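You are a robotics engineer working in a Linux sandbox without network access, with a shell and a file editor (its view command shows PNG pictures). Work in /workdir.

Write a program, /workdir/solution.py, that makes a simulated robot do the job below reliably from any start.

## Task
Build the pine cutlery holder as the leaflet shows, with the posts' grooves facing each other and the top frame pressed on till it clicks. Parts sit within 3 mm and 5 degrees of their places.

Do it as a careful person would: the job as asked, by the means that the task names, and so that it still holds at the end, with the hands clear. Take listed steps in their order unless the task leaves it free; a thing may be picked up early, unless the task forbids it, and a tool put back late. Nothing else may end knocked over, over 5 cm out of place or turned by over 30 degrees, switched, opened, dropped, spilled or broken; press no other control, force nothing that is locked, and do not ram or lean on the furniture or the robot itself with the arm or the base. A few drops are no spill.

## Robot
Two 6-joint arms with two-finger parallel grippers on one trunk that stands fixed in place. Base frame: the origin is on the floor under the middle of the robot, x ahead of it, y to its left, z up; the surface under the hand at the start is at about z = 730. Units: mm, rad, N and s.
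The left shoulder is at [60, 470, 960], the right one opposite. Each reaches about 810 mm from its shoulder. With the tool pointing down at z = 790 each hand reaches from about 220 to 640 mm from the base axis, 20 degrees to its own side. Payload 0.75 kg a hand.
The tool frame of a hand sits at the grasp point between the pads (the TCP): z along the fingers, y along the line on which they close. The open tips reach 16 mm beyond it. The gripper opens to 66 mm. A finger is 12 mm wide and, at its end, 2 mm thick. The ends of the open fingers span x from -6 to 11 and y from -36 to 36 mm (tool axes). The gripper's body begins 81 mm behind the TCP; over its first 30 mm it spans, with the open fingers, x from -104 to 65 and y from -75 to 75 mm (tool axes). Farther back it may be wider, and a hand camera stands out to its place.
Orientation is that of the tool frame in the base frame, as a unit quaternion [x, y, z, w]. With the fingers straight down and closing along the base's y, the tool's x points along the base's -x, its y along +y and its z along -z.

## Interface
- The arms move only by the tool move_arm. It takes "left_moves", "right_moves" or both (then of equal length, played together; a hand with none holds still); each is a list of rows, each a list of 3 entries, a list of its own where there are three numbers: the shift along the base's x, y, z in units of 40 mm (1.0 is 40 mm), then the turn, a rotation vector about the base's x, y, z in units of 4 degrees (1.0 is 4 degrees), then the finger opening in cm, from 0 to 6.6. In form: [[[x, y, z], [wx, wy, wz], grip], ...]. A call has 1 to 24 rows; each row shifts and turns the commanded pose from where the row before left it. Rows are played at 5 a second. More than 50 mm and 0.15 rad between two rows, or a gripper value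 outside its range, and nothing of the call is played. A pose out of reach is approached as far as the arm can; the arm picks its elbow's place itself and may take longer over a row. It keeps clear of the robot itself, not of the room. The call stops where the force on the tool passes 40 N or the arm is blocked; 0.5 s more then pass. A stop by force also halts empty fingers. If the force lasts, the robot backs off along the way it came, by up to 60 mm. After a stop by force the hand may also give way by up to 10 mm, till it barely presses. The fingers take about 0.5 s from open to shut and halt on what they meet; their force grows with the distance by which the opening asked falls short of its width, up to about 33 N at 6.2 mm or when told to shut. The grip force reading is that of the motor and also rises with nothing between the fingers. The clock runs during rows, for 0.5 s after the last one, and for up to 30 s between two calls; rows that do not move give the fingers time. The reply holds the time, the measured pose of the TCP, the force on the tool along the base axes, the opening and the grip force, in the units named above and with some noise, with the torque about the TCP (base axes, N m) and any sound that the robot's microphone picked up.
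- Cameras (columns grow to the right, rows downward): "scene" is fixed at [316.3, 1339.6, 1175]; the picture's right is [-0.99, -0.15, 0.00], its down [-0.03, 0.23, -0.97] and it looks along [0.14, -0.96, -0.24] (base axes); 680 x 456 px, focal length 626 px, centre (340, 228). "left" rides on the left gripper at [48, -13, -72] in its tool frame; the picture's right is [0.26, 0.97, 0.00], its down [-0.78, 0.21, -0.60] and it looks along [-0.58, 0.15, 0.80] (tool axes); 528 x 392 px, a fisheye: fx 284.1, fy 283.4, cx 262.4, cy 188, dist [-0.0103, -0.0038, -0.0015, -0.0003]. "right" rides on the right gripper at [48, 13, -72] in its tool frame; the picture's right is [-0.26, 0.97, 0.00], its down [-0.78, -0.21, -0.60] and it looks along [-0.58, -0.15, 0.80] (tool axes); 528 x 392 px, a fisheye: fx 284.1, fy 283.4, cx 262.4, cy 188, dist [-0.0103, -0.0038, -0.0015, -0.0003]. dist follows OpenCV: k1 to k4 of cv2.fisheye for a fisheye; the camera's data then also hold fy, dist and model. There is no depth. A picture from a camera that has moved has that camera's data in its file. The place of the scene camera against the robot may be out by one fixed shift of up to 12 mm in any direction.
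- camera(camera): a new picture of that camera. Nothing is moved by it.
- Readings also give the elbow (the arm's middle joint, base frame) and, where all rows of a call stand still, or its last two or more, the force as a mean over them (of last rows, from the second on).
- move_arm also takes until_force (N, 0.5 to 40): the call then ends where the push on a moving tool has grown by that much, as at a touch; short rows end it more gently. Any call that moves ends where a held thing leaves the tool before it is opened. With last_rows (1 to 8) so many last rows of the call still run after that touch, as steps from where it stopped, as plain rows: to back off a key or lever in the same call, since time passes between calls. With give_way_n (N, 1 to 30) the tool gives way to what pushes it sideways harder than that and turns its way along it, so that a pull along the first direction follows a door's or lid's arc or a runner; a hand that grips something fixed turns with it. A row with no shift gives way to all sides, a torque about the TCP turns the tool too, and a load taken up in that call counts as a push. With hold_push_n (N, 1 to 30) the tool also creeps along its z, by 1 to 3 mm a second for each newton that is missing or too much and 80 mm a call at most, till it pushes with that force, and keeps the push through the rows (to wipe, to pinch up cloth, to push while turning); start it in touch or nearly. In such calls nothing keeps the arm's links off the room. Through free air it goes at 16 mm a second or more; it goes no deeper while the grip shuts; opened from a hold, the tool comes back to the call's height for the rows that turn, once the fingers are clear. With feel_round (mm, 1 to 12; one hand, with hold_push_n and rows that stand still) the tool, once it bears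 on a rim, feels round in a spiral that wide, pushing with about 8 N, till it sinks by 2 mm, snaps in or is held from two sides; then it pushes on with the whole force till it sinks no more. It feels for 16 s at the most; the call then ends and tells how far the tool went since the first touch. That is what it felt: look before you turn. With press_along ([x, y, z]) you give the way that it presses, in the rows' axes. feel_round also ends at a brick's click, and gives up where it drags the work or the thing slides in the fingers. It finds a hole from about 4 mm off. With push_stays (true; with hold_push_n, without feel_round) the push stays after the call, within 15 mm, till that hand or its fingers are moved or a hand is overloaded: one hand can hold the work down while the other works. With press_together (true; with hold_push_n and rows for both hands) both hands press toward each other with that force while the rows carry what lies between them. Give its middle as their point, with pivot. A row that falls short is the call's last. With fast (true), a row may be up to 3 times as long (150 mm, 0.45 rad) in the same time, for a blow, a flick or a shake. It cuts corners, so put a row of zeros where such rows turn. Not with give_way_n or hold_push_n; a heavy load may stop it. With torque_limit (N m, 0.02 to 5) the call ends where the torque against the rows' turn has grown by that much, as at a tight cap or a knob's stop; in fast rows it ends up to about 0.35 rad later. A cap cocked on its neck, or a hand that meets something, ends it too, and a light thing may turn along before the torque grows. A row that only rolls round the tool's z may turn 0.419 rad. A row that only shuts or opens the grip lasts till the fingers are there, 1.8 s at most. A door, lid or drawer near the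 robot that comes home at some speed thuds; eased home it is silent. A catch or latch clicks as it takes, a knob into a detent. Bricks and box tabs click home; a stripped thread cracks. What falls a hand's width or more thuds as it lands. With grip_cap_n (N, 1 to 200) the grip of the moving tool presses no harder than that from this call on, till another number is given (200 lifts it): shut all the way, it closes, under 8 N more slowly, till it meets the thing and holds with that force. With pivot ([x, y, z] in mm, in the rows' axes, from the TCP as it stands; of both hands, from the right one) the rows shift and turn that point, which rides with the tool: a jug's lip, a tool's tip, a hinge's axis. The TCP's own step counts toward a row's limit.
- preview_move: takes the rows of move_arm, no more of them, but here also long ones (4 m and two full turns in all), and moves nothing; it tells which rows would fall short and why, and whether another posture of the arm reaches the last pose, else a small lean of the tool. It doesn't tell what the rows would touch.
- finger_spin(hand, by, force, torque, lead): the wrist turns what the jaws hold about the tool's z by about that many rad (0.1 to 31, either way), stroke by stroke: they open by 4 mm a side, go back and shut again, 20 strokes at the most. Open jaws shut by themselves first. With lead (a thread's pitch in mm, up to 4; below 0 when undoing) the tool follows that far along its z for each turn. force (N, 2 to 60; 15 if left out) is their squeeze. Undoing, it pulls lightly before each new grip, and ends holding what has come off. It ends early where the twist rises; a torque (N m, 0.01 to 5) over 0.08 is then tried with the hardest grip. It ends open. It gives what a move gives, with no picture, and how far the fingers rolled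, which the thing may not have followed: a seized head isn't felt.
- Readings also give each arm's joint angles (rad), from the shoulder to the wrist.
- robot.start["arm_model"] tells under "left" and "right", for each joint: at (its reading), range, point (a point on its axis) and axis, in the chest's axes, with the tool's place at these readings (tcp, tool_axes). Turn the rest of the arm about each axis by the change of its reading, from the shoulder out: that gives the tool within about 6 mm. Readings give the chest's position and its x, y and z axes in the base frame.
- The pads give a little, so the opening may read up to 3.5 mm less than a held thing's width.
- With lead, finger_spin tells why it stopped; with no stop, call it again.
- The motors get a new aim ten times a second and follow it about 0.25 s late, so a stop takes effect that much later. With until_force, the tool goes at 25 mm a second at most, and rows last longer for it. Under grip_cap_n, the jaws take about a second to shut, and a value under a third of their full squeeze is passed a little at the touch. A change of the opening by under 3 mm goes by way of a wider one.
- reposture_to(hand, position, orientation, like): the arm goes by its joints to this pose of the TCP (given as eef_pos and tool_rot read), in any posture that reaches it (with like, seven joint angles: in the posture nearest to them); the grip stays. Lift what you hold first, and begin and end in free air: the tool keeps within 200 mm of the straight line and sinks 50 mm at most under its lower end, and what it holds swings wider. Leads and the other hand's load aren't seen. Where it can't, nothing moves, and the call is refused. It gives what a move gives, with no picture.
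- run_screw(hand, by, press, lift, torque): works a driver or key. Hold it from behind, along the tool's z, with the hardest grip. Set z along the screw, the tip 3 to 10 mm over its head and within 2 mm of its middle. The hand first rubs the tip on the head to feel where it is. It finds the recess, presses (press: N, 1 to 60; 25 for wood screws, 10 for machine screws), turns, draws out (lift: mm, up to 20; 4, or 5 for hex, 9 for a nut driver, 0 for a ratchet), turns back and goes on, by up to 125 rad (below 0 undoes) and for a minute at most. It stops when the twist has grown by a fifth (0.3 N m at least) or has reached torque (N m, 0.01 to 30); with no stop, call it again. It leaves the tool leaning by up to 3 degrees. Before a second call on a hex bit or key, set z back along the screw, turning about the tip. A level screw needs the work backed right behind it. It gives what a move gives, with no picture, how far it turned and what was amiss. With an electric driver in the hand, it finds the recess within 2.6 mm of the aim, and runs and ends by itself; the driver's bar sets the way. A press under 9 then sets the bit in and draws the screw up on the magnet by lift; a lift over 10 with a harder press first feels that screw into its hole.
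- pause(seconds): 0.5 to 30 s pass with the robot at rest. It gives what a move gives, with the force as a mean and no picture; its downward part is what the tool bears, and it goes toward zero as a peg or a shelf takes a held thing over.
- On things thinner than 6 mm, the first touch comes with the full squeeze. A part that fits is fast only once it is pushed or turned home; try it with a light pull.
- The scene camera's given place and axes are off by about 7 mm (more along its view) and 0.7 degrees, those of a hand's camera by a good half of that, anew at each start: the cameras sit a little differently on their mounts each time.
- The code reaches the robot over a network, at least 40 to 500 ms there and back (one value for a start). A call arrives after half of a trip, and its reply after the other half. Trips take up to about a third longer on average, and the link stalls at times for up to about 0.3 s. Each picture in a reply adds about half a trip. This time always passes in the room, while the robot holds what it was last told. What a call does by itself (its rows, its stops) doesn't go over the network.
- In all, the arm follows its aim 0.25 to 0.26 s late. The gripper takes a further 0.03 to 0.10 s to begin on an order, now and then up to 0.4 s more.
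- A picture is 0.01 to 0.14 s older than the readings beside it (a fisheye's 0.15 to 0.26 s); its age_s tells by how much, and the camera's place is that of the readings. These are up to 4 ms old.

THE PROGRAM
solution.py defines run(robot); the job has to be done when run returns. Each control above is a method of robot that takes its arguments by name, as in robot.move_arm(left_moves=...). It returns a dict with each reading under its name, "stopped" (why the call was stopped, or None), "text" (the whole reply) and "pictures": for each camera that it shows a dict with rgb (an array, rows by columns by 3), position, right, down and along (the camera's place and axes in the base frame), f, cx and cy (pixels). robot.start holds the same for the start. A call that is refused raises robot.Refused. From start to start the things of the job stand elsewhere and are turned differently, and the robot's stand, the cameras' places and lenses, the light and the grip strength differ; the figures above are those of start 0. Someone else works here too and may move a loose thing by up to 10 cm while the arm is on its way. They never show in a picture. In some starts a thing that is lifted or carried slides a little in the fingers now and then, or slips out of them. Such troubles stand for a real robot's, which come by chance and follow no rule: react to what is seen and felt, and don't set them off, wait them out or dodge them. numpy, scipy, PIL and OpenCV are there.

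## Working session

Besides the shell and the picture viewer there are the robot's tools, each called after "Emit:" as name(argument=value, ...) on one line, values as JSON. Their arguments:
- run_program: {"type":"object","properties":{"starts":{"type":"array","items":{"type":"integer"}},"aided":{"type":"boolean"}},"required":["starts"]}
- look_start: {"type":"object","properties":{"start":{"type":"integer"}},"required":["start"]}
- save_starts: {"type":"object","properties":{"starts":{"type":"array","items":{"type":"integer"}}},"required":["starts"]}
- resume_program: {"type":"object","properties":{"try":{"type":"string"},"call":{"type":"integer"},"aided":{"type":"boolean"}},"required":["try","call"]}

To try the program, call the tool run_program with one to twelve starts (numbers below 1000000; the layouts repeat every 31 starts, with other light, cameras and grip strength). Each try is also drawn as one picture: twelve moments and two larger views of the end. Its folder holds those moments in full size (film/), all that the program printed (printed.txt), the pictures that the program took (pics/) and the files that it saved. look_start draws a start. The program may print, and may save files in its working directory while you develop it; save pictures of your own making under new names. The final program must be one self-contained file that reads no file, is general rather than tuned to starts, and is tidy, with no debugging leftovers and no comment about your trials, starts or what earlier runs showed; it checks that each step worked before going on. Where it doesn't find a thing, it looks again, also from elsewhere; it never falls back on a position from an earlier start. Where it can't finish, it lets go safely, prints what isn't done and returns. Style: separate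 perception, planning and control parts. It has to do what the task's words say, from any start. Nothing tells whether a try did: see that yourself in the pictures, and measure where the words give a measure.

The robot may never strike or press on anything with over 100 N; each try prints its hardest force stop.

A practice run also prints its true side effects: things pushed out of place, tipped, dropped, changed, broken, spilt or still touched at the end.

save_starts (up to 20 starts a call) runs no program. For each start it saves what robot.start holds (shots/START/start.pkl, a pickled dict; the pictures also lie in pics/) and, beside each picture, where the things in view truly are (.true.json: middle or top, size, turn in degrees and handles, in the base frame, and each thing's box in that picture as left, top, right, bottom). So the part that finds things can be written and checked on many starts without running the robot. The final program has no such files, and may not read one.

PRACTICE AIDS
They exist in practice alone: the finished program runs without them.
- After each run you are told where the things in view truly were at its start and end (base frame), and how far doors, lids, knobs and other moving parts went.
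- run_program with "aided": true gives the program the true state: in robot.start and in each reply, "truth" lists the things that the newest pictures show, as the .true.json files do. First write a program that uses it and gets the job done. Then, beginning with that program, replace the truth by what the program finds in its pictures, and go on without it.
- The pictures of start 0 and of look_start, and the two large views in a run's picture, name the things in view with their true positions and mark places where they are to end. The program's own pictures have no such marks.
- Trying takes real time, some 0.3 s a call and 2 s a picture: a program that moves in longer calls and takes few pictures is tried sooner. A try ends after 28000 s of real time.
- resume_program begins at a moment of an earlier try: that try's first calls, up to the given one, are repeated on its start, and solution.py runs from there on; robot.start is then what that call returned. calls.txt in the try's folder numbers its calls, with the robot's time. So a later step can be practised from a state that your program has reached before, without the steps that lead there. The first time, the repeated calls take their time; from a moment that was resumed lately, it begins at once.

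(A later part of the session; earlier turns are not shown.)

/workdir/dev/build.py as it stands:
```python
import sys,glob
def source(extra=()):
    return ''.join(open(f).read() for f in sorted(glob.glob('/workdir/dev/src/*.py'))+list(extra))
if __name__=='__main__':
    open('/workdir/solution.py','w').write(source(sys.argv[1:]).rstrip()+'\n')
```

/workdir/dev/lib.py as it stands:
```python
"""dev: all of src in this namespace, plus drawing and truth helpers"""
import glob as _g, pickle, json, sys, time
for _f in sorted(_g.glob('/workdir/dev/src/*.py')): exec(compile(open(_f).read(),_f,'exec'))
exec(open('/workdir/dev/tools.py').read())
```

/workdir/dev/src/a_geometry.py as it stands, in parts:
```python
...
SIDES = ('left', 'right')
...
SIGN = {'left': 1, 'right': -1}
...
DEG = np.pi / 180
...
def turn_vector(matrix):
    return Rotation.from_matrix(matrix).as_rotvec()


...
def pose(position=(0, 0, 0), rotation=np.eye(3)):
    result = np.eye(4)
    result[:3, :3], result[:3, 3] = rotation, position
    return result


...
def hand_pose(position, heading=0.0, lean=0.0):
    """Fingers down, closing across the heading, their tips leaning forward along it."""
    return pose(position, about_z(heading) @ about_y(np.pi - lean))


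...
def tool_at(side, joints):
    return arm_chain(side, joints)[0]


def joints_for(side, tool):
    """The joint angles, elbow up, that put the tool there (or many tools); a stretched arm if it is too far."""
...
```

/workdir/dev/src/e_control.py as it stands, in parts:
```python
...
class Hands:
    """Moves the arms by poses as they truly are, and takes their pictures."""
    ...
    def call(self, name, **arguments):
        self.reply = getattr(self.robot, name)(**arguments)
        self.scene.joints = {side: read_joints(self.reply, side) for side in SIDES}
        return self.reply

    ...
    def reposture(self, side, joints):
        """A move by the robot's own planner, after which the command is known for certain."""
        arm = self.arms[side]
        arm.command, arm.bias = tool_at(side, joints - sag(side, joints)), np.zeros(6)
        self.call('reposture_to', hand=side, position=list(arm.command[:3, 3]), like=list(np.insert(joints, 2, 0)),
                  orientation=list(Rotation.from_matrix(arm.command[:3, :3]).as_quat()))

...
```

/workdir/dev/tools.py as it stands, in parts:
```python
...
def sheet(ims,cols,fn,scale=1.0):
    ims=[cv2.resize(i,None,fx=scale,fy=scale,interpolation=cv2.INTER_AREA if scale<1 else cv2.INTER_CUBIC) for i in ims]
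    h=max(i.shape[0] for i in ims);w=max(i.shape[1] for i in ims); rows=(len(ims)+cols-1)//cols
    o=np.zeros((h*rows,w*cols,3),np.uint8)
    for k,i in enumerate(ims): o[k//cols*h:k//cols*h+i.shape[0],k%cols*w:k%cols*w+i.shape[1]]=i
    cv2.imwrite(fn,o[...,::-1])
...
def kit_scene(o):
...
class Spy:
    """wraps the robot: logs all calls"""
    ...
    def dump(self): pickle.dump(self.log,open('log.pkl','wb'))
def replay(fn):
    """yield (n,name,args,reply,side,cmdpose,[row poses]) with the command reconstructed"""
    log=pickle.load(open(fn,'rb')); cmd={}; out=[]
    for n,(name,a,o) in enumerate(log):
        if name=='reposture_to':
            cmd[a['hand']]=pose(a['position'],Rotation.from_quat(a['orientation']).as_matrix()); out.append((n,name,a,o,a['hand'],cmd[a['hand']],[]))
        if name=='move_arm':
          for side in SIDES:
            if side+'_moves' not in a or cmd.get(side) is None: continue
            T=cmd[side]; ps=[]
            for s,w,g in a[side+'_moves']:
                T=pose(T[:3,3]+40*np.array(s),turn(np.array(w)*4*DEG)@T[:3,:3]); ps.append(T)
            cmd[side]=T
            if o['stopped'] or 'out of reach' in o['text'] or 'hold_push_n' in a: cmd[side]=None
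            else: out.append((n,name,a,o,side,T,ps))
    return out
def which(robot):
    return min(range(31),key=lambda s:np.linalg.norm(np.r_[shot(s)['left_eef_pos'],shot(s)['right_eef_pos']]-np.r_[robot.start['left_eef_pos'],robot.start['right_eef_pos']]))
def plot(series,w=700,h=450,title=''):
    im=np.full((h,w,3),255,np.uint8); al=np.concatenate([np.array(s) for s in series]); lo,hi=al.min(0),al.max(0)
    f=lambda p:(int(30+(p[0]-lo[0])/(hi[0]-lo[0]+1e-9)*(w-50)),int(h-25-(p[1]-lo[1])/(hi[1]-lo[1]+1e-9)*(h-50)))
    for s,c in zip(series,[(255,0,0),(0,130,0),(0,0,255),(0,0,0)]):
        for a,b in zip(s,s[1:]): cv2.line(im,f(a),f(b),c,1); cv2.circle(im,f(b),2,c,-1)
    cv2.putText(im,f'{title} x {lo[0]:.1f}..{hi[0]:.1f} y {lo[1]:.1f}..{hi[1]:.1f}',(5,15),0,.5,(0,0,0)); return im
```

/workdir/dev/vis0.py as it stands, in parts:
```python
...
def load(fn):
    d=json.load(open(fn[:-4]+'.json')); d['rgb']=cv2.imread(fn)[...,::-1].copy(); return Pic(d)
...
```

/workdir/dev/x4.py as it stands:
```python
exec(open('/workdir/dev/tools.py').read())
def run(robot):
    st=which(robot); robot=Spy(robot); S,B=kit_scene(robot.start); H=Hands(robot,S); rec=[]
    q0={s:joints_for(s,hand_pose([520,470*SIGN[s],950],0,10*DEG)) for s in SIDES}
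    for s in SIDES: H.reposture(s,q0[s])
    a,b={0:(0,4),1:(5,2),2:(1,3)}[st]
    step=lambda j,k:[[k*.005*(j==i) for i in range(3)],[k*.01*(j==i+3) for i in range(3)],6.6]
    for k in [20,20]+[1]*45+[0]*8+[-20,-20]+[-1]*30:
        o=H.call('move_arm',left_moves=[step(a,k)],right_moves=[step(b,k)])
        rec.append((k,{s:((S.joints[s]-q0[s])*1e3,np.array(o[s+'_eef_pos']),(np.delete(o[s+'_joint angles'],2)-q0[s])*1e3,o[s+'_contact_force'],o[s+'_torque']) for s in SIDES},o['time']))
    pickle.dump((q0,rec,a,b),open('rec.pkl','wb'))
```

View /workdir/view/a.png

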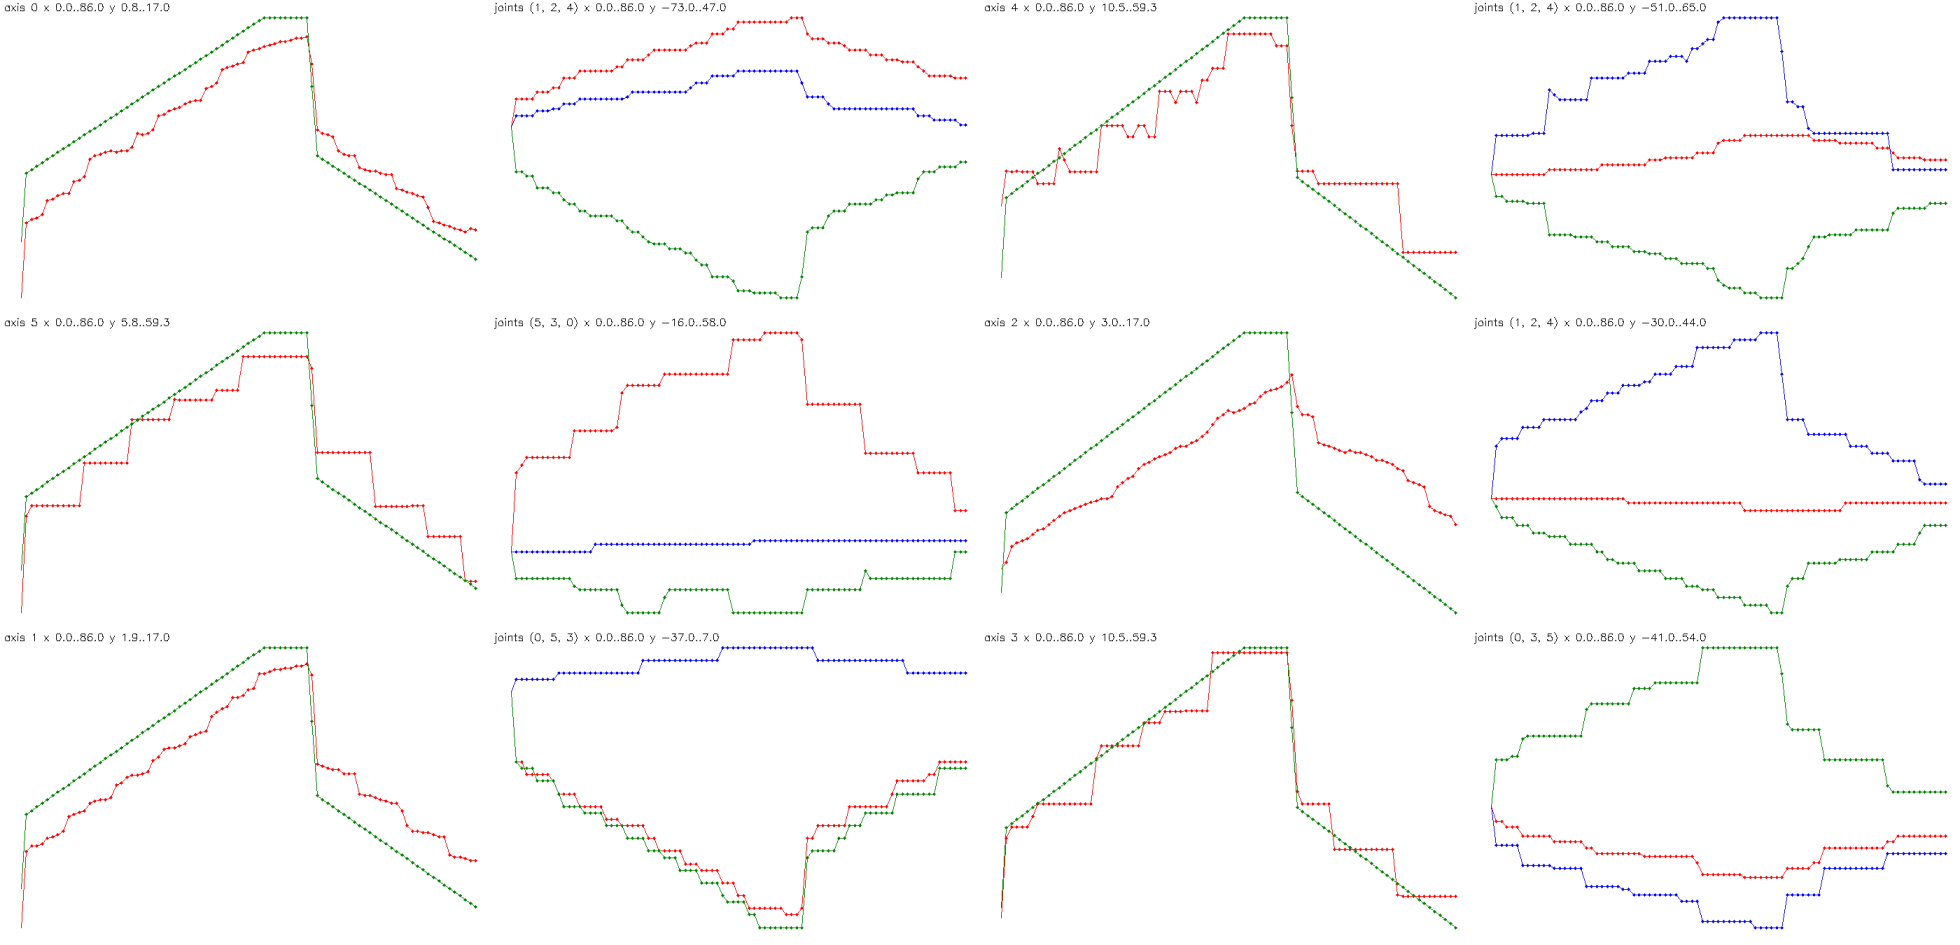

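```bash
cd /workdir; cat > dev/x5.py <<'E'
exec(open('/workdir/dev/tools.py').read())
def run(robot):
    st=which(robot); robot=Spy(robot); S,B=kit_scene(robot.start); H=Hands(robot,S); rec=[]
    q0={s:joints_for(s,hand_pose([540,470*SIGN[s],970],0,10*DEG)) for s in SIDES}
    for s in SIDES: H.reposture(s,q0[s])
    R=lambda *v:[list(map(float,v[:3])),list(map(float,v[3:])),6.6]
    if st==0:
        L=[R(.2,-.2,.4,0,0,0),R(0,0,0,0,0,0),R(0,0,0,0,0,0)]+[R(-.05,.05,-.1,0,0,0)]*4+[R(0,0,0,0,0,0)]
        Rr=[R(.2,-.2,.4,.4,-.4,.4),R(0,0,0,0,0,0),R(0,0,0,0,0,0)]+[R(-.05,.05,-.1,-.1,.1,-.1)]*4+[R(0,0,0,0,0,0)]
        calls=[(L,Rr)]*25
    elif st==1: calls=[([R(0,.2,-.2,0,0,0)],[R(0,0,-.2,0,0,.4)])]+[([R(0,.003,-.04,0,0,0)],[R(0,0,-.04,0,0,.01)])]*45
    else: calls=[([R(-.2,0,-.2,0,0,0)],[R(0,0,-.2,0,-.4,0)])]+[([R(-.003,0,-.04,0,0,0)],[R(0,0,-.04,0,-.01,0)])]*45
    for a,b in calls:
        o=H.call('move_arm',left_moves=a,right_moves=b)
        rec.append({s:np.r_[o[s+'_eef_pos'],turn_vector(S.pose(s)[:3,:3]@tool_at(s,q0[s])[:3,:3].T)*1e3,(np.delete(o[s+'_joint angles'],2)-q0[s])*1e3] for s in SIDES})
    pickle.dump((q0,rec),open('rec.pkl','wb'))
E
python dev/build.py dev/x5.py
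```

```text
(no output)
```

Emit:
run_program(starts=[0,1,2])

```text
start 0: the program ran to its end; ended at 61 s after 27 calls; force stops 0; side effects: none; picture: runs/014_start0/film.png
truly, at the start (base frame, mm): pine base middle [480.0, 100.0, 740.0], turned 98.0 degrees; corner post middle [395.0, 462.0, 793.0], turned 0.0 degrees; corner post middle [394.0, 396.0, 793.0], turned -90.0 degrees; corner post middle [394.0, 330.0, 793.0], turned 180.0 degrees; corner post middle [393.0, 264.0, 793.0], turned 0.0 degrees; wide panel middle [477.0, 362.0, 782.0], turned 90.0 degrees; wide panel middle [562.0, 361.0, 782.0], turned 90.0 degrees; narrow panel middle [370.0, -128.0, 782.0], turned -86.0 degrees; narrow panel middle [455.0, -122.0, 782.0], turned -86.0 degrees; narrow panel middle [539.0, -117.0, 782.0], turned -86.0 degrees; top frame middle [369.0, -272.0, 752.0], turned -107.0 degrees; post board middle [479.0, 362.0, 743.0], turned -90.0 degrees; panel board middle [459.0, -197.0, 743.0], turned -86.0 degrees
truly, at the end (base frame, mm): pine base middle [480.0, 100.0, 740.0], turned 98.0 degrees; corner post middle [395.0, 462.0, 793.0], turned 0.0 degrees; corner post middle [394.0, 396.0, 793.0], turned -90.0 degrees; corner post middle [394.0, 330.0, 793.0], turned 180.0 degrees; corner post middle [393.0, 264.0, 793.0], turned 0.0 degrees; wide panel middle [477.0, 362.0, 782.0], turned 90.0 degrees; wide panel middle [562.0, 361.0, 782.0], turned 90.0 degrees; narrow panel middle [370.0, -128.0, 782.0], turned -86.0 degrees; narrow panel middle [455.0, -122.0, 782.0], turned -86.0 degrees; narrow panel middle [539.0, -117.0, 782.0], turned -86.0 degrees; top frame middle [369.0, -272.0, 752.0], turned -107.0 degrees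; post board middle [479.0, 362.0, 743.0], turned -90.0 degrees; kettle switch middle [826.0, -346.0, 929.0], turned to 0.0 degrees (shut 0.0, open 14.0); kettle lid middle [840.0, -255.0, 924.0], turned to -0.0 degrees (shut 0.0, open 82.0); panel board middle [459.0, -197.0, 743.0], turned -86.0 degrees; cutlery holder leaflet middle [860.0, 307.0, 863.0], turned -97.0 degrees
truly, parts that move: kettle switch turns from 0 (shut) to 14 (open) degrees: 0 at the start, 0 to 0 on the way, 0 at the end; kettle lid turns from 0 (shut) to 82 (open) degrees: -0 at the start, -0 to -0 on the way, -0 at the end

start 1: the program ran to its end; ended at 39 s after 48 calls; force stops 0; side effects: none; picture: runs/014_start1/film.png
truly, at the start (base frame, mm): pine base middle [470.0, -154.0, 740.0], turned 118.0 degrees; corner post middle [376.0, 247.0, 793.0], turned 0.0 degrees; corner post middle [376.0, 181.0, 793.0], turned -90.0 degrees; corner post middle [377.0, 115.0, 793.0], turned -180.0 degrees; corner post middle [377.0, 49.0, 793.0], turned 0.0 degrees; wide panel middle [459.0, 148.0, 782.0], turned 90.0 degrees; wide panel middle [544.0, 148.0, 782.0], turned 90.0 degrees; narrow panel middle [366.0, -357.0, 782.0], turned -93.0 degrees; narrow panel middle [451.0, -361.0, 782.0], turned -93.0 degrees; narrow panel middle [536.0, -365.0, 782.0], turned -93.0 degrees; top frame middle [360.0, -480.0, 752.0], turned -94.0 degrees; post board middle [462.0, 148.0, 743.0], turned -90.0 degrees; panel board middle [447.0, -436.0, 743.0], turned -93.0 degrees; silver sachet middle [687.0, -102.0, 733.0]
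truly, at the end (base frame, mm): pine base middle [470.0, -154.0, 740.0], turned 118.0 degrees; corner post middle [376.0, 247.0, 793.0], turned 0.0 degrees; corner post middle [376.0, 181.0, 793.0], turned -90.0 degrees; corner post middle [377.0, 115.0, 793.0], turned -180.0 degrees; corner post middle [377.0, 49.0, 793.0], turned 0.0 degrees; wide panel middle [459.0, 148.0, 782.0], turned 90.0 degrees; wide panel middle [544.0, 148.0, 782.0], turned 90.0 degrees; narrow panel middle [366.0, -357.0, 782.0], turned -93.0 degrees; narrow panel middle [451.0, -361.0, 782.0], turned -93.0 degrees; narrow panel middle [536.0, -365.0, 782.0], turned -93.0 degrees; top frame middle [360.0, -480.0, 752.0], turned -94.0 degrees; panel board middle [447.0, -436.0, 743.0], turned -93.0 degrees; kettle switch middle [826.0, -546.0, 929.0], turned to 0.0 degrees (shut 0.0, open 14.0); kettle lid middle [840.0, -455.0, 924.0], turned to -0.0 degrees (shut 0.0, open 82.0); cup middle [714.0, -267.0, 767.0], turned -86.0 degrees; electric kettle middle [835.0, -490.0, 831.0], turned -98.0 degrees
truly, parts that move: kettle switch turns from 0 (shut) to 14 (open) degrees: 0 at the start, 0 to 0 on the way, 0 at the end; kettle lid turns from 0 (shut) to 82 (open) degrees: -0 at the start, -0 to -0 on the way, -0 at the end

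start 2: the program ran to its end; ended at 56 s after 48 calls; force stops 0; side effects: none; picture: runs/014_start2/film.png
truly, at the start (base frame, mm): pine base middle [428.0, -59.0, 740.0], turned -43.0 degrees; corner post middle [308.0, 301.0, 793.0], turned 1.0 degrees; corner post middle [309.0, 235.0, 793.0], turned -89.0 degrees; corner post middle [309.0, 169.0, 793.0], turned -179.0 degrees; corner post middle [310.0, 103.0, 793.0], turned 1.0 degrees; wide panel middle [391.0, 202.0, 782.0], turned 91.0 degrees; wide panel middle [476.0, 203.0, 782.0], turned 91.0 degrees; narrow panel middle [320.0, -265.0, 782.0], turned -90.0 degrees; narrow panel middle [405.0, -265.0, 782.0], turned -90.0 degrees; narrow panel middle [490.0, -265.0, 782.0], turned -90.0 degrees; top frame middle [436.0, -494.0, 751.0], turned 67.0 degrees; panel board middle [405.0, -340.0, 743.0], turned -90.0 degrees; post board middle [394.0, 202.0, 743.0], turned -89.0 degrees; cup middle [664.0, -217.0, 767.0], turned -86.0 degrees; saucer middle [663.0, -200.0, 741.0], turned -90.0 degrees; silver sachet middle [637.0, -52.0, 733.0]
truly, at the end (base frame, mm): pine base middle [428.0, -59.0, 740.0], turned -43.0 degrees; corner post middle [308.0, 301.0, 793.0], turned 1.0 degrees; corner post middle [309.0, 235.0, 793.0], turned -89.0 degrees; corner post middle [309.0, 169.0, 793.0], turned -179.0 degrees; corner post middle [310.0, 103.0, 793.0], turned 1.0 degrees; wide panel middle [391.0, 202.0, 782.0], turned 91.0 degrees; wide panel middle [476.0, 203.0, 782.0], turned 91.0 degrees; narrow panel middle [320.0, -265.0, 782.0], turned -90.0 degrees; narrow panel middle [405.0, -265.0, 782.0], turned -90.0 degrees; narrow panel middle [490.0, -265.0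, 782.0], turned -90.0 degrees; top frame middle [436.0, -494.0, 751.0], turned 67.0 degrees; kettle switch middle [776.0, -496.0, 929.0], turned to 0.0 degrees (shut 0.0, open 14.0); panel board middle [405.0, -340.0, 743.0], turned -90.0 degrees; kettle lid middle [790.0, -406.0, 924.0], turned to -0.0 degrees (shut 0.0, open 82.0); electric kettle middle [785.0, -440.0, 831.0], turned -99.0 degrees; cup middle [664.0, -217.0, 767.0], turned -86.0 degrees
truly, parts that move: kettle switch turns from 0 (shut) to 14 (open) degrees: 0 at the start, 0 to 0 on the way, 0 at the end; kettle lid turns from 0 (shut) to 82 (open) degrees: -0 at the start, -0 to -0 on the way, -0 at the end
```

```bash
cd /workdir; cat > dev/t18.py <<'E'
from lib import *
np.set_printoptions(precision=1)
q0,rec=pickle.load(open('runs/014_start0/rec.pkl','rb'))
for r in rec[:14]: print(*[(r[s]-rec[3][s]) for s in SIDES])
ims=[]
for st in(1,2):
    q0,rec=pickle.load(open(f'runs/014_start{st}/rec.pkl','rb'))
    for s in SIDES:
        v=np.array([r[s] for r in rec]); v-=v[3]; k=np.arange(len(v)); v[:,2]+=1.6*(k-3)
        ims.append(plot([list(zip(k,v[:,i])) for i in range(3)],title=f'{st} {s} pos')); ims.append(plot([list(zip(k,v[:,i])) for i in range(3,6)],title='rot'))
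sheet(ims,4,'view/a.png',.7)
E
python dev/t18.py
```

```text
[-0.4 -0.6  0.2 -0.  -0.   0.   2.   0.   0.   0.   2.   2. ] [ 0.3 -0.8 -1.7  4.  -0.   0.3 -4.   2.   2.   3.  -5.  -3. ]
[-1.1  0.  -1.4  0.   2.   0.   0.   0.   6.   0.   0.   0. ] [ 0.7  0.2 -1.3  0.3 -2.  -4.   2.   0.   2.  -2.  -5.   5. ]
[-0.3 -0.5 -0.1  0.  -0.  -0.   2.   0.   0.   0.   2.   2. ] [ 1.2 -0.3  0.7  0.2 -4.  -2.   0.   0.  -3.   0.  -2.   2. ]
[0. 0. 0. 0. 0. 0. 0. 0. 0. 0. 0. 0.] [0. 0. 0. 0. 0. 0. 0. 0. 0. 0. 0. 0.]
[-0.5 -0.3 -0.6  0.   2.   0.   0.   0.   2.   0.   0.   0. ] [ 0.9 -0.2  1.7  0.3 -4.  -4.   2.  -2.  -5.  -2.   0.   5. ]
[-0.4 -0.7 -1.1  0.   2.   0.   2.   0.   4.   0.   0.   2. ] [ 0.5  0.9  0.9  1.8 -4.   2.2  2.  -2.  -1.   1.  -2.   0. ]
[-0.8 -0.5 -2.  -0.   2.2 -0.   2.   0.   6.   0.   0.   2. ] [ 0.3  0.2  0.   0.  -4.  -0.   2.  -2.   2.  -2.  -5.   4. ]
[-0.6 -0.7 -1.1 -0.   2.2 -0.   2.   0.   4.   0.   0.   2. ] [ 1.   0.   1.8  4.2 -6.  -1.6  0.  -3.  -3.   3.   0.   0. ]
[-0.8 -1.  -2.  -0.   2.2 -0.   4.   0.   6.   0.  -1.   4. ] [-0.1 -0.4  0.   3.8 -2.   2.3 -2.  -3.   4.   3.  -2.  -3. ]
[-0.4 -0.3 -2.7 -0.2  2.2  2.   0.   3.   4.   0.  -1.   2. ] [ 1.3  0.   2.9  2.3 -8.  -3.8  0.  -3.  -5.   0.   2.   5. ]
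[-0.1 -0.6 -3.1 -0.   6.1 -0.   2.   5.   2.   0.   0.   2. ] [ 0.8 -1.2  2.9 -2.  -6.  -0.2  0.  -3.  -5.  -2.   2.   0. ]
[ 0.9 -0.5 -0.8 -0.   2.2 -0.   2.   5.  -5.   0.   4.   2. ] [ 0.9  0.6  2.7  4.  -8.   0.3  2.  -3.  -3.   1.   0.   2. ]
[ 0.1  0.  -1.8 -0.   4.2 -0.   0.   5.  -1.   0.   4.   2. ] [ 0.6  0.   2.   2.5 -8.  -5.8  0.  -5.   0.   0.  -4.   7. ]
[ 0.  -0.9 -2.9 -0.   2.2 -0.   2.   5.   2.   0.  -1.   4. ] [ 0.5 -0.6  2.6 -0.2 -6.   2.   0.  -5.  -1.  -2.   0.  -2. ]
```

View /workdir/view/a.png

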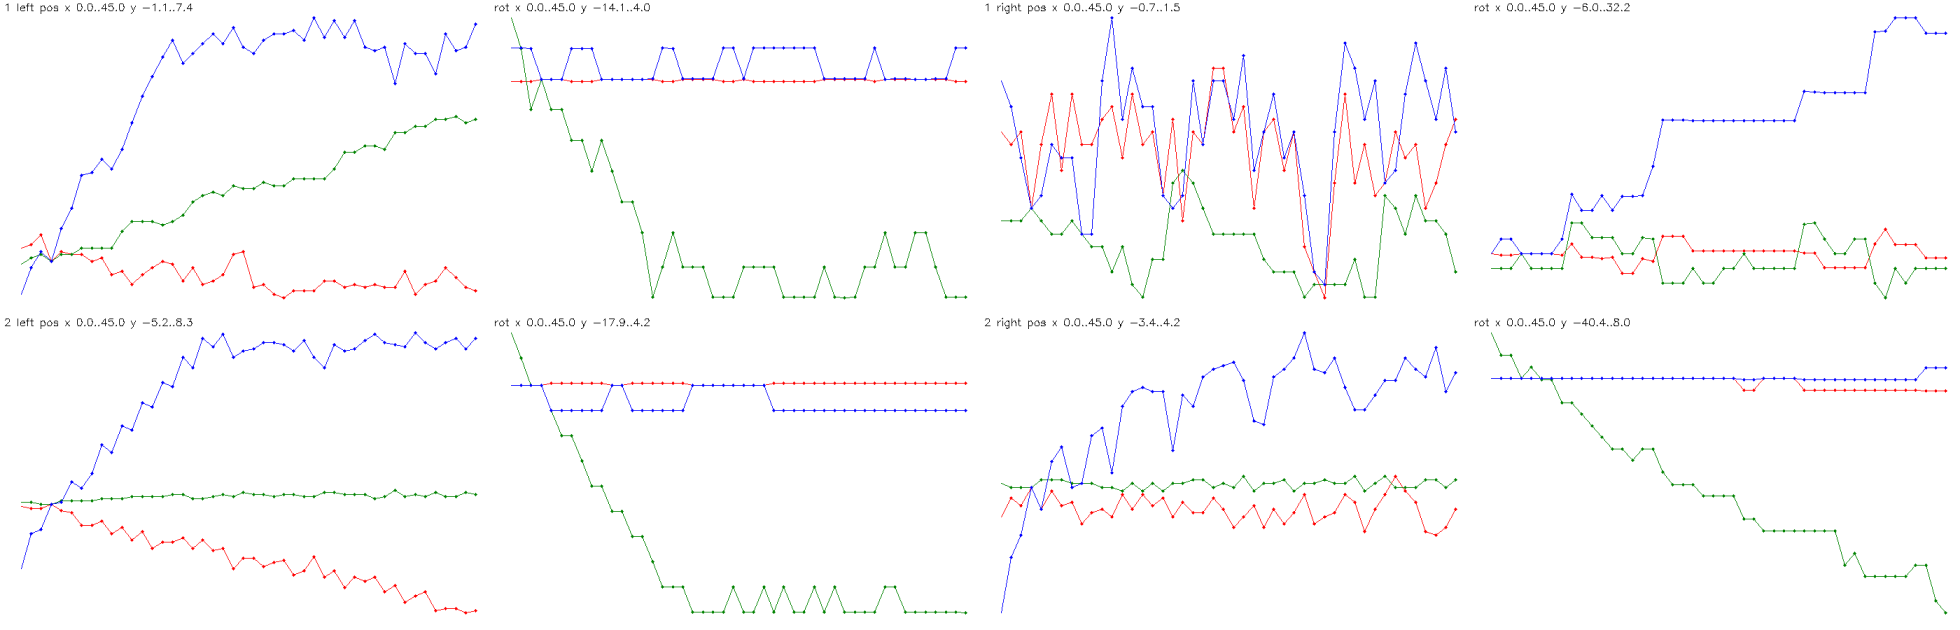

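```bash
cd /workdir; grep -v "stops so far: ., the hardest at 40 N'\]$" runs/011_start12/printed.txt | cut -c1-250 | sed -n '4,95p'; grep -n "stops so far" runs/011_start12/printed.txt | cut -c1-400| awk 'length>90' | head; python - <<'E'
import pickle
for r in('011_start0','011_start12'):
    l=pickle.load(open(f'/workdir/runs/{r}/log.pkl','rb')); print(set(k for x in l for k in x[2]))
E
```

```text
poised [-0.64  0.58 -2.87  0.07  0.07 -0.12] t17 F[-2.   1.8  0.9] T[0.06 0.01 0.01] w66.4
pressed [ 1.88  0.57  3.55  0.12  0.29 -0.15] t19 F[ 0.2  1.3 13.5] T[-0.31  0.34 -0.05] w65.8
dragged [-1.72 17.06  2.88 -0.27 -0.03 -1.46] t22 F[ 5.8 -0.2  7.1] T[-0.16  0.22  0.01] w65.1
base True moved [-2.19 -0.52 -0.04] 0.00482482777257707
poised [-0.1   0.22 -3.06  0.08 -0.11  0.08] t36 F[ 2.  -3.4  0.3] T[0.04 0.04 0.  ] w66.0
pressed [ 3.32 -0.4   3.12  0.13  0.51 -0.1 ] t38 F[ 0.9 -0.2 19.3] T[-0.26  0.5  -0.08] w65.5
dragged [ 3.18 13.42  2.54 -0.69  1.46 -0.52] t46 F[-2.1  9.5 18.5] T[-0.43  0.37 -0.22] w64.4
base True moved [ 0.83 -1.06  0.4 ] 0.26496826514896077
== post 0 lean 20 off 0
grasp miss [-0.29 -0.21  0.27  0.08 -0.04  0.04] [(99.0, 0.9, 0.66)]
grasp miss [-0.5  -2.19 -0.5   0.22 -0.05 -0.06]
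shut t78 F[-2.4  0.  -0.4] T[ 0.   -0.21 -0.03] w17.2
lifted t80 F[ 1.7  0.8 -1.6] T[-0.03 -0.02 -0.03] w17.2
held [-0.68 -0.43 -0.47  0.43  0.71  2.17] [(92.0, 0.84, 0.86)]
held [-0.87 -0.26 -0.16  0.16  0.79  1.76] [(89.0, 0.73, 0.96), (60.0, 0.82, 0.97)] [(47.0, 0.96, 1.0), (141.0, 0.74, 0.89)]
glide [-1.18  0.59 16.2   0.05  0.11 -0.21]
poise [-0.24 -0.63 15.88 -0.18  0.05  0.03]
poise [ 0.04  1.19 14.16  0.16 -0.12 -0.16]
 seen [-0.09  1.18 14.23  0.13 -0.04 -0.61]
poise [ 0.91 -0.62 15.08  0.14 -0.14  0.09]
lower [ 0.45 -0.72 11.32 -0.07  0.11  0.19] t108 F[-1.6  0.6  3.2] T[0.06 0.11 0.  ] w17.1
 seen [ 0.53 -0.71 11.25 -0.09  0.12 -0.25]
in [ 0.6  -0.38  1.67 -0.19  0.24 -0.23] t111 F[ 1.3 -0.3  2.6] T[ 0.04  0.07 -0.04] w17.1
push 4 [ 0.69 -0.04 -0.23  0.03  0.25 -0.11] t113 F[-2.3  3.7 11.1] T[-0.12 -0.13  0.02] w17.1
push 8 [  0.86   6.78 -12.36   1.19   0.01   0.02] t114 F[ 3.4 -6.6 13.5] T[-0.09  0.1   0.01] w17.1
 seen [  0.14   5.32 -13.07   3.87   0.59   1.98] [-1.45 -1.35 -0.75  2.93  1.45  2.81]
   ! 63 116.8 stopped in row 5 (left hand): the held thing left the tool; the commanded pose is now the measured one ['stopped in row 5 (left hand): the held thing left the tool; the commanded pose is now the measured one']
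push 14 [ 16.98  30.72 -51.96   8.34  -2.78   2.65] t117 F[ 3.5 -5.2 -1.1] T[ 0.06  0.04 -0.03] w0.1
push 20 [ 22.2   38.97 -60.82   9.67  -3.56   3.2 ] t118 F[ 2.6 -1.9  5.9] T[ 0.04  0.11 -0.02] w0.1
 seen [ 19.07  37.33 -61.66  10.32  -4.98   1.57] [-1.77 -1.44 -1.36  3.75  0.33  2.87]
relaxed [-8.38  0.86 -4.52  3.69 -0.42  0.02] t121 F[ 0.3 -0.3 -4. ] T[-0.07  0.01  0.09] w0.1
final [-10.37  -2.62  -0.97   1.31   0.25   0.77] [(95.0, 0.83, 0.71), (80.0, 0.85, 0.94)]
== post 1 lean 10 off 0
grasp miss [-0.9   1.76  0.37 -0.37 -0.15  0.07] [(144.0, 0.83, 0.78)]
grasp miss [-0.85 -0.04  0.23  0.1  -0.09 -0.06]
shut t145 F[-1.3  0.2 -0.1] T[ 0.03 -0.03  0.04] w17.3
lifted t147 F[-1.2 -1.2 -1.5] T[ 0.03 -0.05  0.09] w17.3
held [ 0.34 -2.21 -1.56 -0.92  0.41  2.17] [(116.0, 0.58, 0.87)]
held [ 0.02 -2.14 -2.04 -0.85  0.35  1.74] [(123.0, 0.46, 0.96), (98.0, 0.83, 0.91)] [(33.0, 0.15, 0.86), (132.0, 0.34, 0.79)]
glide [ 1.3   0.37 13.86 -0.05 -0.27 -0.16]
poise [-1.18 -0.1  15.28  0.1   0.17 -0.06]
poise [ 1.11 -0.8  16.34 -0.12 -0.17  0.29]
 seen [ 0.89 -0.72 16.42 -0.   -0.12 -0.04]
poise [ 0.18 -0.77 14.8  -0.12 -0.11 -0.14]
lower [-2.2   1.28 12.66  0.25  0.32 -0.04] t172 F[-0.9  0.9  6.5] T[0.14 0.2  0.  ] w17.3
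 seen [-1.65  1.37 12.48  0.32  0.22 -0.28]
   ! 100 189.6 None ['the left tool went since the first touch: [0.8, 0.0, -4.0]']
feel [-4.09  2.25  8.54  0.87  1.25 -1.09] t190 F[-5.3  3.7 10.1] T[-0.05  0.03  0.08] w17.3
 seen [-1.88  0.95  8.21  0.72  0.38  1.12]
final [ 0.38 -2.17  0.57  0.09  0.5   1.39] [(99.0, 0.73, 0.95), (145.0, 0.66, 0.77)]
== post 2 lean 0 off 0.9
grasp miss [ 0.09  0.51  0.6  -0.02 -0.07  0.06] [(100.0, 0.85, 0.65)]
grasp miss [-0.4   0.25  0.3  -0.1  -0.   -0.11]
shut t214 F[ 2.6 -1.3 -0.1] T[0.08 0.01 0.03] w17.1
lifted t216 F[ 3.2 -1.7 -0.9] T[-0.03  0.01  0.03] w17.1
held [ 0.49  0.13 -0.51  0.61  0.5  -0.46] [(79.0, 0.85, 0.71)]
held [ 0.56  0.11 -0.52  0.53  0.42 -0.41] [(79.0, 0.87, 0.62), (48.0, 0.83, 0.93)] [(47.0, 0.34, 0.94), (121.0, 0.36, 0.87)]
   ! 126 234.4 stopped in row 10 (left hand): the force on the tool passed its limit at 40 N (the readings are from after the stop) (hand on the other arm); the commanded pose is now the measured one ['stops so far: 1, the hardest at 40 N', 'stopped 
glide [ 13.79 -31.25  73.02  -7.57  -3.14   1.  ]
poise [  6.74 -27.27  63.35  -6.89  -2.85   0.65]
poise [ -1.9  -19.48  51.58  -4.49  -1.73  -0.32]
 seen [ -2.67 -20.69  52.97  -4.62  -1.82  -0.22]
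   ! 131 241.7 stopped in row 4 (left hand): the force on the tool passed its limit at 40 N (the readings are from after the stop) (hand on the other arm); the commanded pose is now the measured one ['stops so far: 2, the hardest at 40 N', 'stopped i
poise [ -1.78 -17.37  47.42  -3.8   -1.86  -0.54]
lower [ -9.38 -11.97  36.88  -3.58  -0.93  -0.47] t244 F[ 1.8 -7.3 13.6] T[-0.68  0.41  0.18] w17.1
 seen [ -9.42 -12.32  37.72  -3.68  -0.96  -0.47]
feel [-12.72  -9.03  36.53  -1.87  -0.18  -0.27] t262 F[2.1 5.1 7.6] T[-1.4   0.57  0.4 ] w17.1
 seen [-14.71 -12.13  36.04  -1.85  -0.54  -1.41]
final [-13.27 -12.95  32.9   -3.79  -0.7   -1.57] [(37.0, 0.14, 0.0), (71.0, 0.28, 0.25)]
== post 3 lean 0 off 2
grasp miss [ 0.39  0.61  1.89 -0.27  0.17 -0.03] [(66.0, 0.83, 0.68)]
grasp miss [-0.97 -0.85 -0.69  0.25 -0.35 -0.26]
shut t287 F[ 1.8 -2.1  0.4] T[ 0.03 -0.04  0.01] w17.2
lifted t290 F[ 1.2  0.3 -2.5] T[-0.05 -0.08 -0.02] w17.2
held [ 0.24 -0.05 -0.56  0.19  0.3  -0.34] [(47.0, 0.91, 0.71)]
held [ 0.19 -0.1  -0.4   0.18  0.23 -0.39] [(47.0, 0.83, 0.88), (34.0, 0.71, 0.98)] [(66.0, 0.39, 0.62), (117.0, 0.32, 0.9)]
glide [-1.27  0.78 16.15  0.24  0.08 -0.35]
poise [-1.8   4.03 14.35  0.    0.01  0.14]
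poise [-0.59  0.68 16.97  0.07 -0.23 -0.27]
 seen [-0.73  0.6  16.68  0.07 -0.22 -0.35]
poise [-1.82  0.89 14.64 -0.08  0.27 -0.11]
lower [ 0.06  1.35 11.29  0.07 -0.21  0.01] t314 F[-0.7  0.   7.5] T[0.17 0.04 0.07] w17.2
 seen [ 0.28  1.33 11.34  0.1  -0.23 -0.03]
in [ 5.34  4.48 10.86  0.78 -1.15  0.07] t317 F[-2.2  1.3 15. ] T[0.18 0.16 0.02] w17.2
push 4 [ 2.57  2.09  2.8   0.42 -0.55 -0.08] t319 F[ 0.6 -2.7 14.6] T[0.03 0.1  0.02] w17.2
push 8 [-4.11  0.02 -6.47 -0.32  0.47 -0.07] t320 F[ 1.3  0.2 14.9] T[ 0.06 -0.11  0.03] w17.2
 seen [-3.52  0.06 -6.41 -0.24  0.97 -0.75] [ 0.29 -0.09 -0.29  0.23  0.62 -1.45]
push 14 [-14.62  -2.44 -18.53  -1.29   2.49  -0.42] t323 F[ 3.7 -0.2 13.3] T[-0.14 -0.27 -0.09] w17.6
push 20 [-31.17 -12.75 -37.85  -3.6    4.58   0.48] t325 F[1.5 3.2 6.1] T[-0.13 -0.17  0.08] w17.5
 seen [-40.18 -10.36 -39.01  -4.77   3.83  -1.07] [ 0.24  1.28 -1.7  -1.05 -0.2  -1.59]
relaxed [-14.7    2.39  -7.14  -1.62   0.52  -1.96] t327 F[ 1.1 -1.5 -3.6] T[ 0.07  0.02 -0.03] w17.5
final [-14.19   1.23  -6.68  -2.11  -0.21  -2.29] [(67.0, 0.33, 0.68), (46.0, 0.37, 0.45)]
61:   ! 126 234.4 stopped in row 10 (left hand): the force on the tool passed its limit at 40 N (the readings are from after the stop) (hand on the other arm); the commanded pose is now the measured one ['stops so far: 1, the hardest at 40 N', 'stopped in row 10 (left hand): the force on the tool passed its limit at 40 N (the readings are from after the stop) (hand on the other arm); the commanded
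68:   ! 131 241.7 stopped in row 4 (left hand): the force on the tool passed its limit at 40 N (the readings are from after the stop) (hand on the other arm); the commanded pose is now the measured one ['stops so far: 2, the hardest at 40 N', 'stopped in row 4 (left hand): the force on the tool passed its limit at 40 N (the readings are from after the stop) (hand on the other arm); the commanded p
73:   ! 135 262.1 None ['the left tool went since the first touch: [-1.8, 0.0, -1.0]', 'stops so far: 2, the hardest at 40 N']
{'left_joint angles', 'stopped in row 3 (left hand)', 'left_mean force', "left joints allow a turn about the tool's z of", 'stopped', 'pictures', 'right_elbow', 'right_grasp_force', 'chest axes', "right joints allow a turn about the tool's z of", 'the left tool went since the first touch', 'left_grip_width', 'right_tool_rot', 'taken', 'right_torque', 'time', 'the left wrist leant on something, up to 6 N', 'right_joint angles', 'right_grip_width', 'left_eef_pos', 'left_contact_force', 'left_grasp_force', 'right_contact_force', 'right_eef_pos', 'chest position', 'left_tool_rot', 'text', 'arm_model', 'left_torque', 'right_mean force', 'left hand out of reach, approached as far as the arm can', 'left_elbow'}
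{'left_joint angles', 'left_mean force', "left joints allow a turn about the tool's z of", 'stopped', 'pictures', 'right_elbow', 'right_grasp_force', 'chest axes', "right joints allow a turn about the tool's z of", 'the left tool went since the first touch', 'left_grip_width', 'right_tool_rot', 'taken', 'right_torque', 'time', 'right_joint angles', 'right_grip_width', 'stops so far', 'left_eef_pos', 'left_contact_force', 'stopped in row 4 (left hand)', 'left_grasp_force', 'right_contact_force', 'right_eef_pos', 'chest position', 'left_tool_rot', 'text', 'arm_model', 'left_torque', 'right_mean force', 'stopped in row 10 (left hand)', 'left_elbow', 'stopped in row 5 (left hand)'}
```

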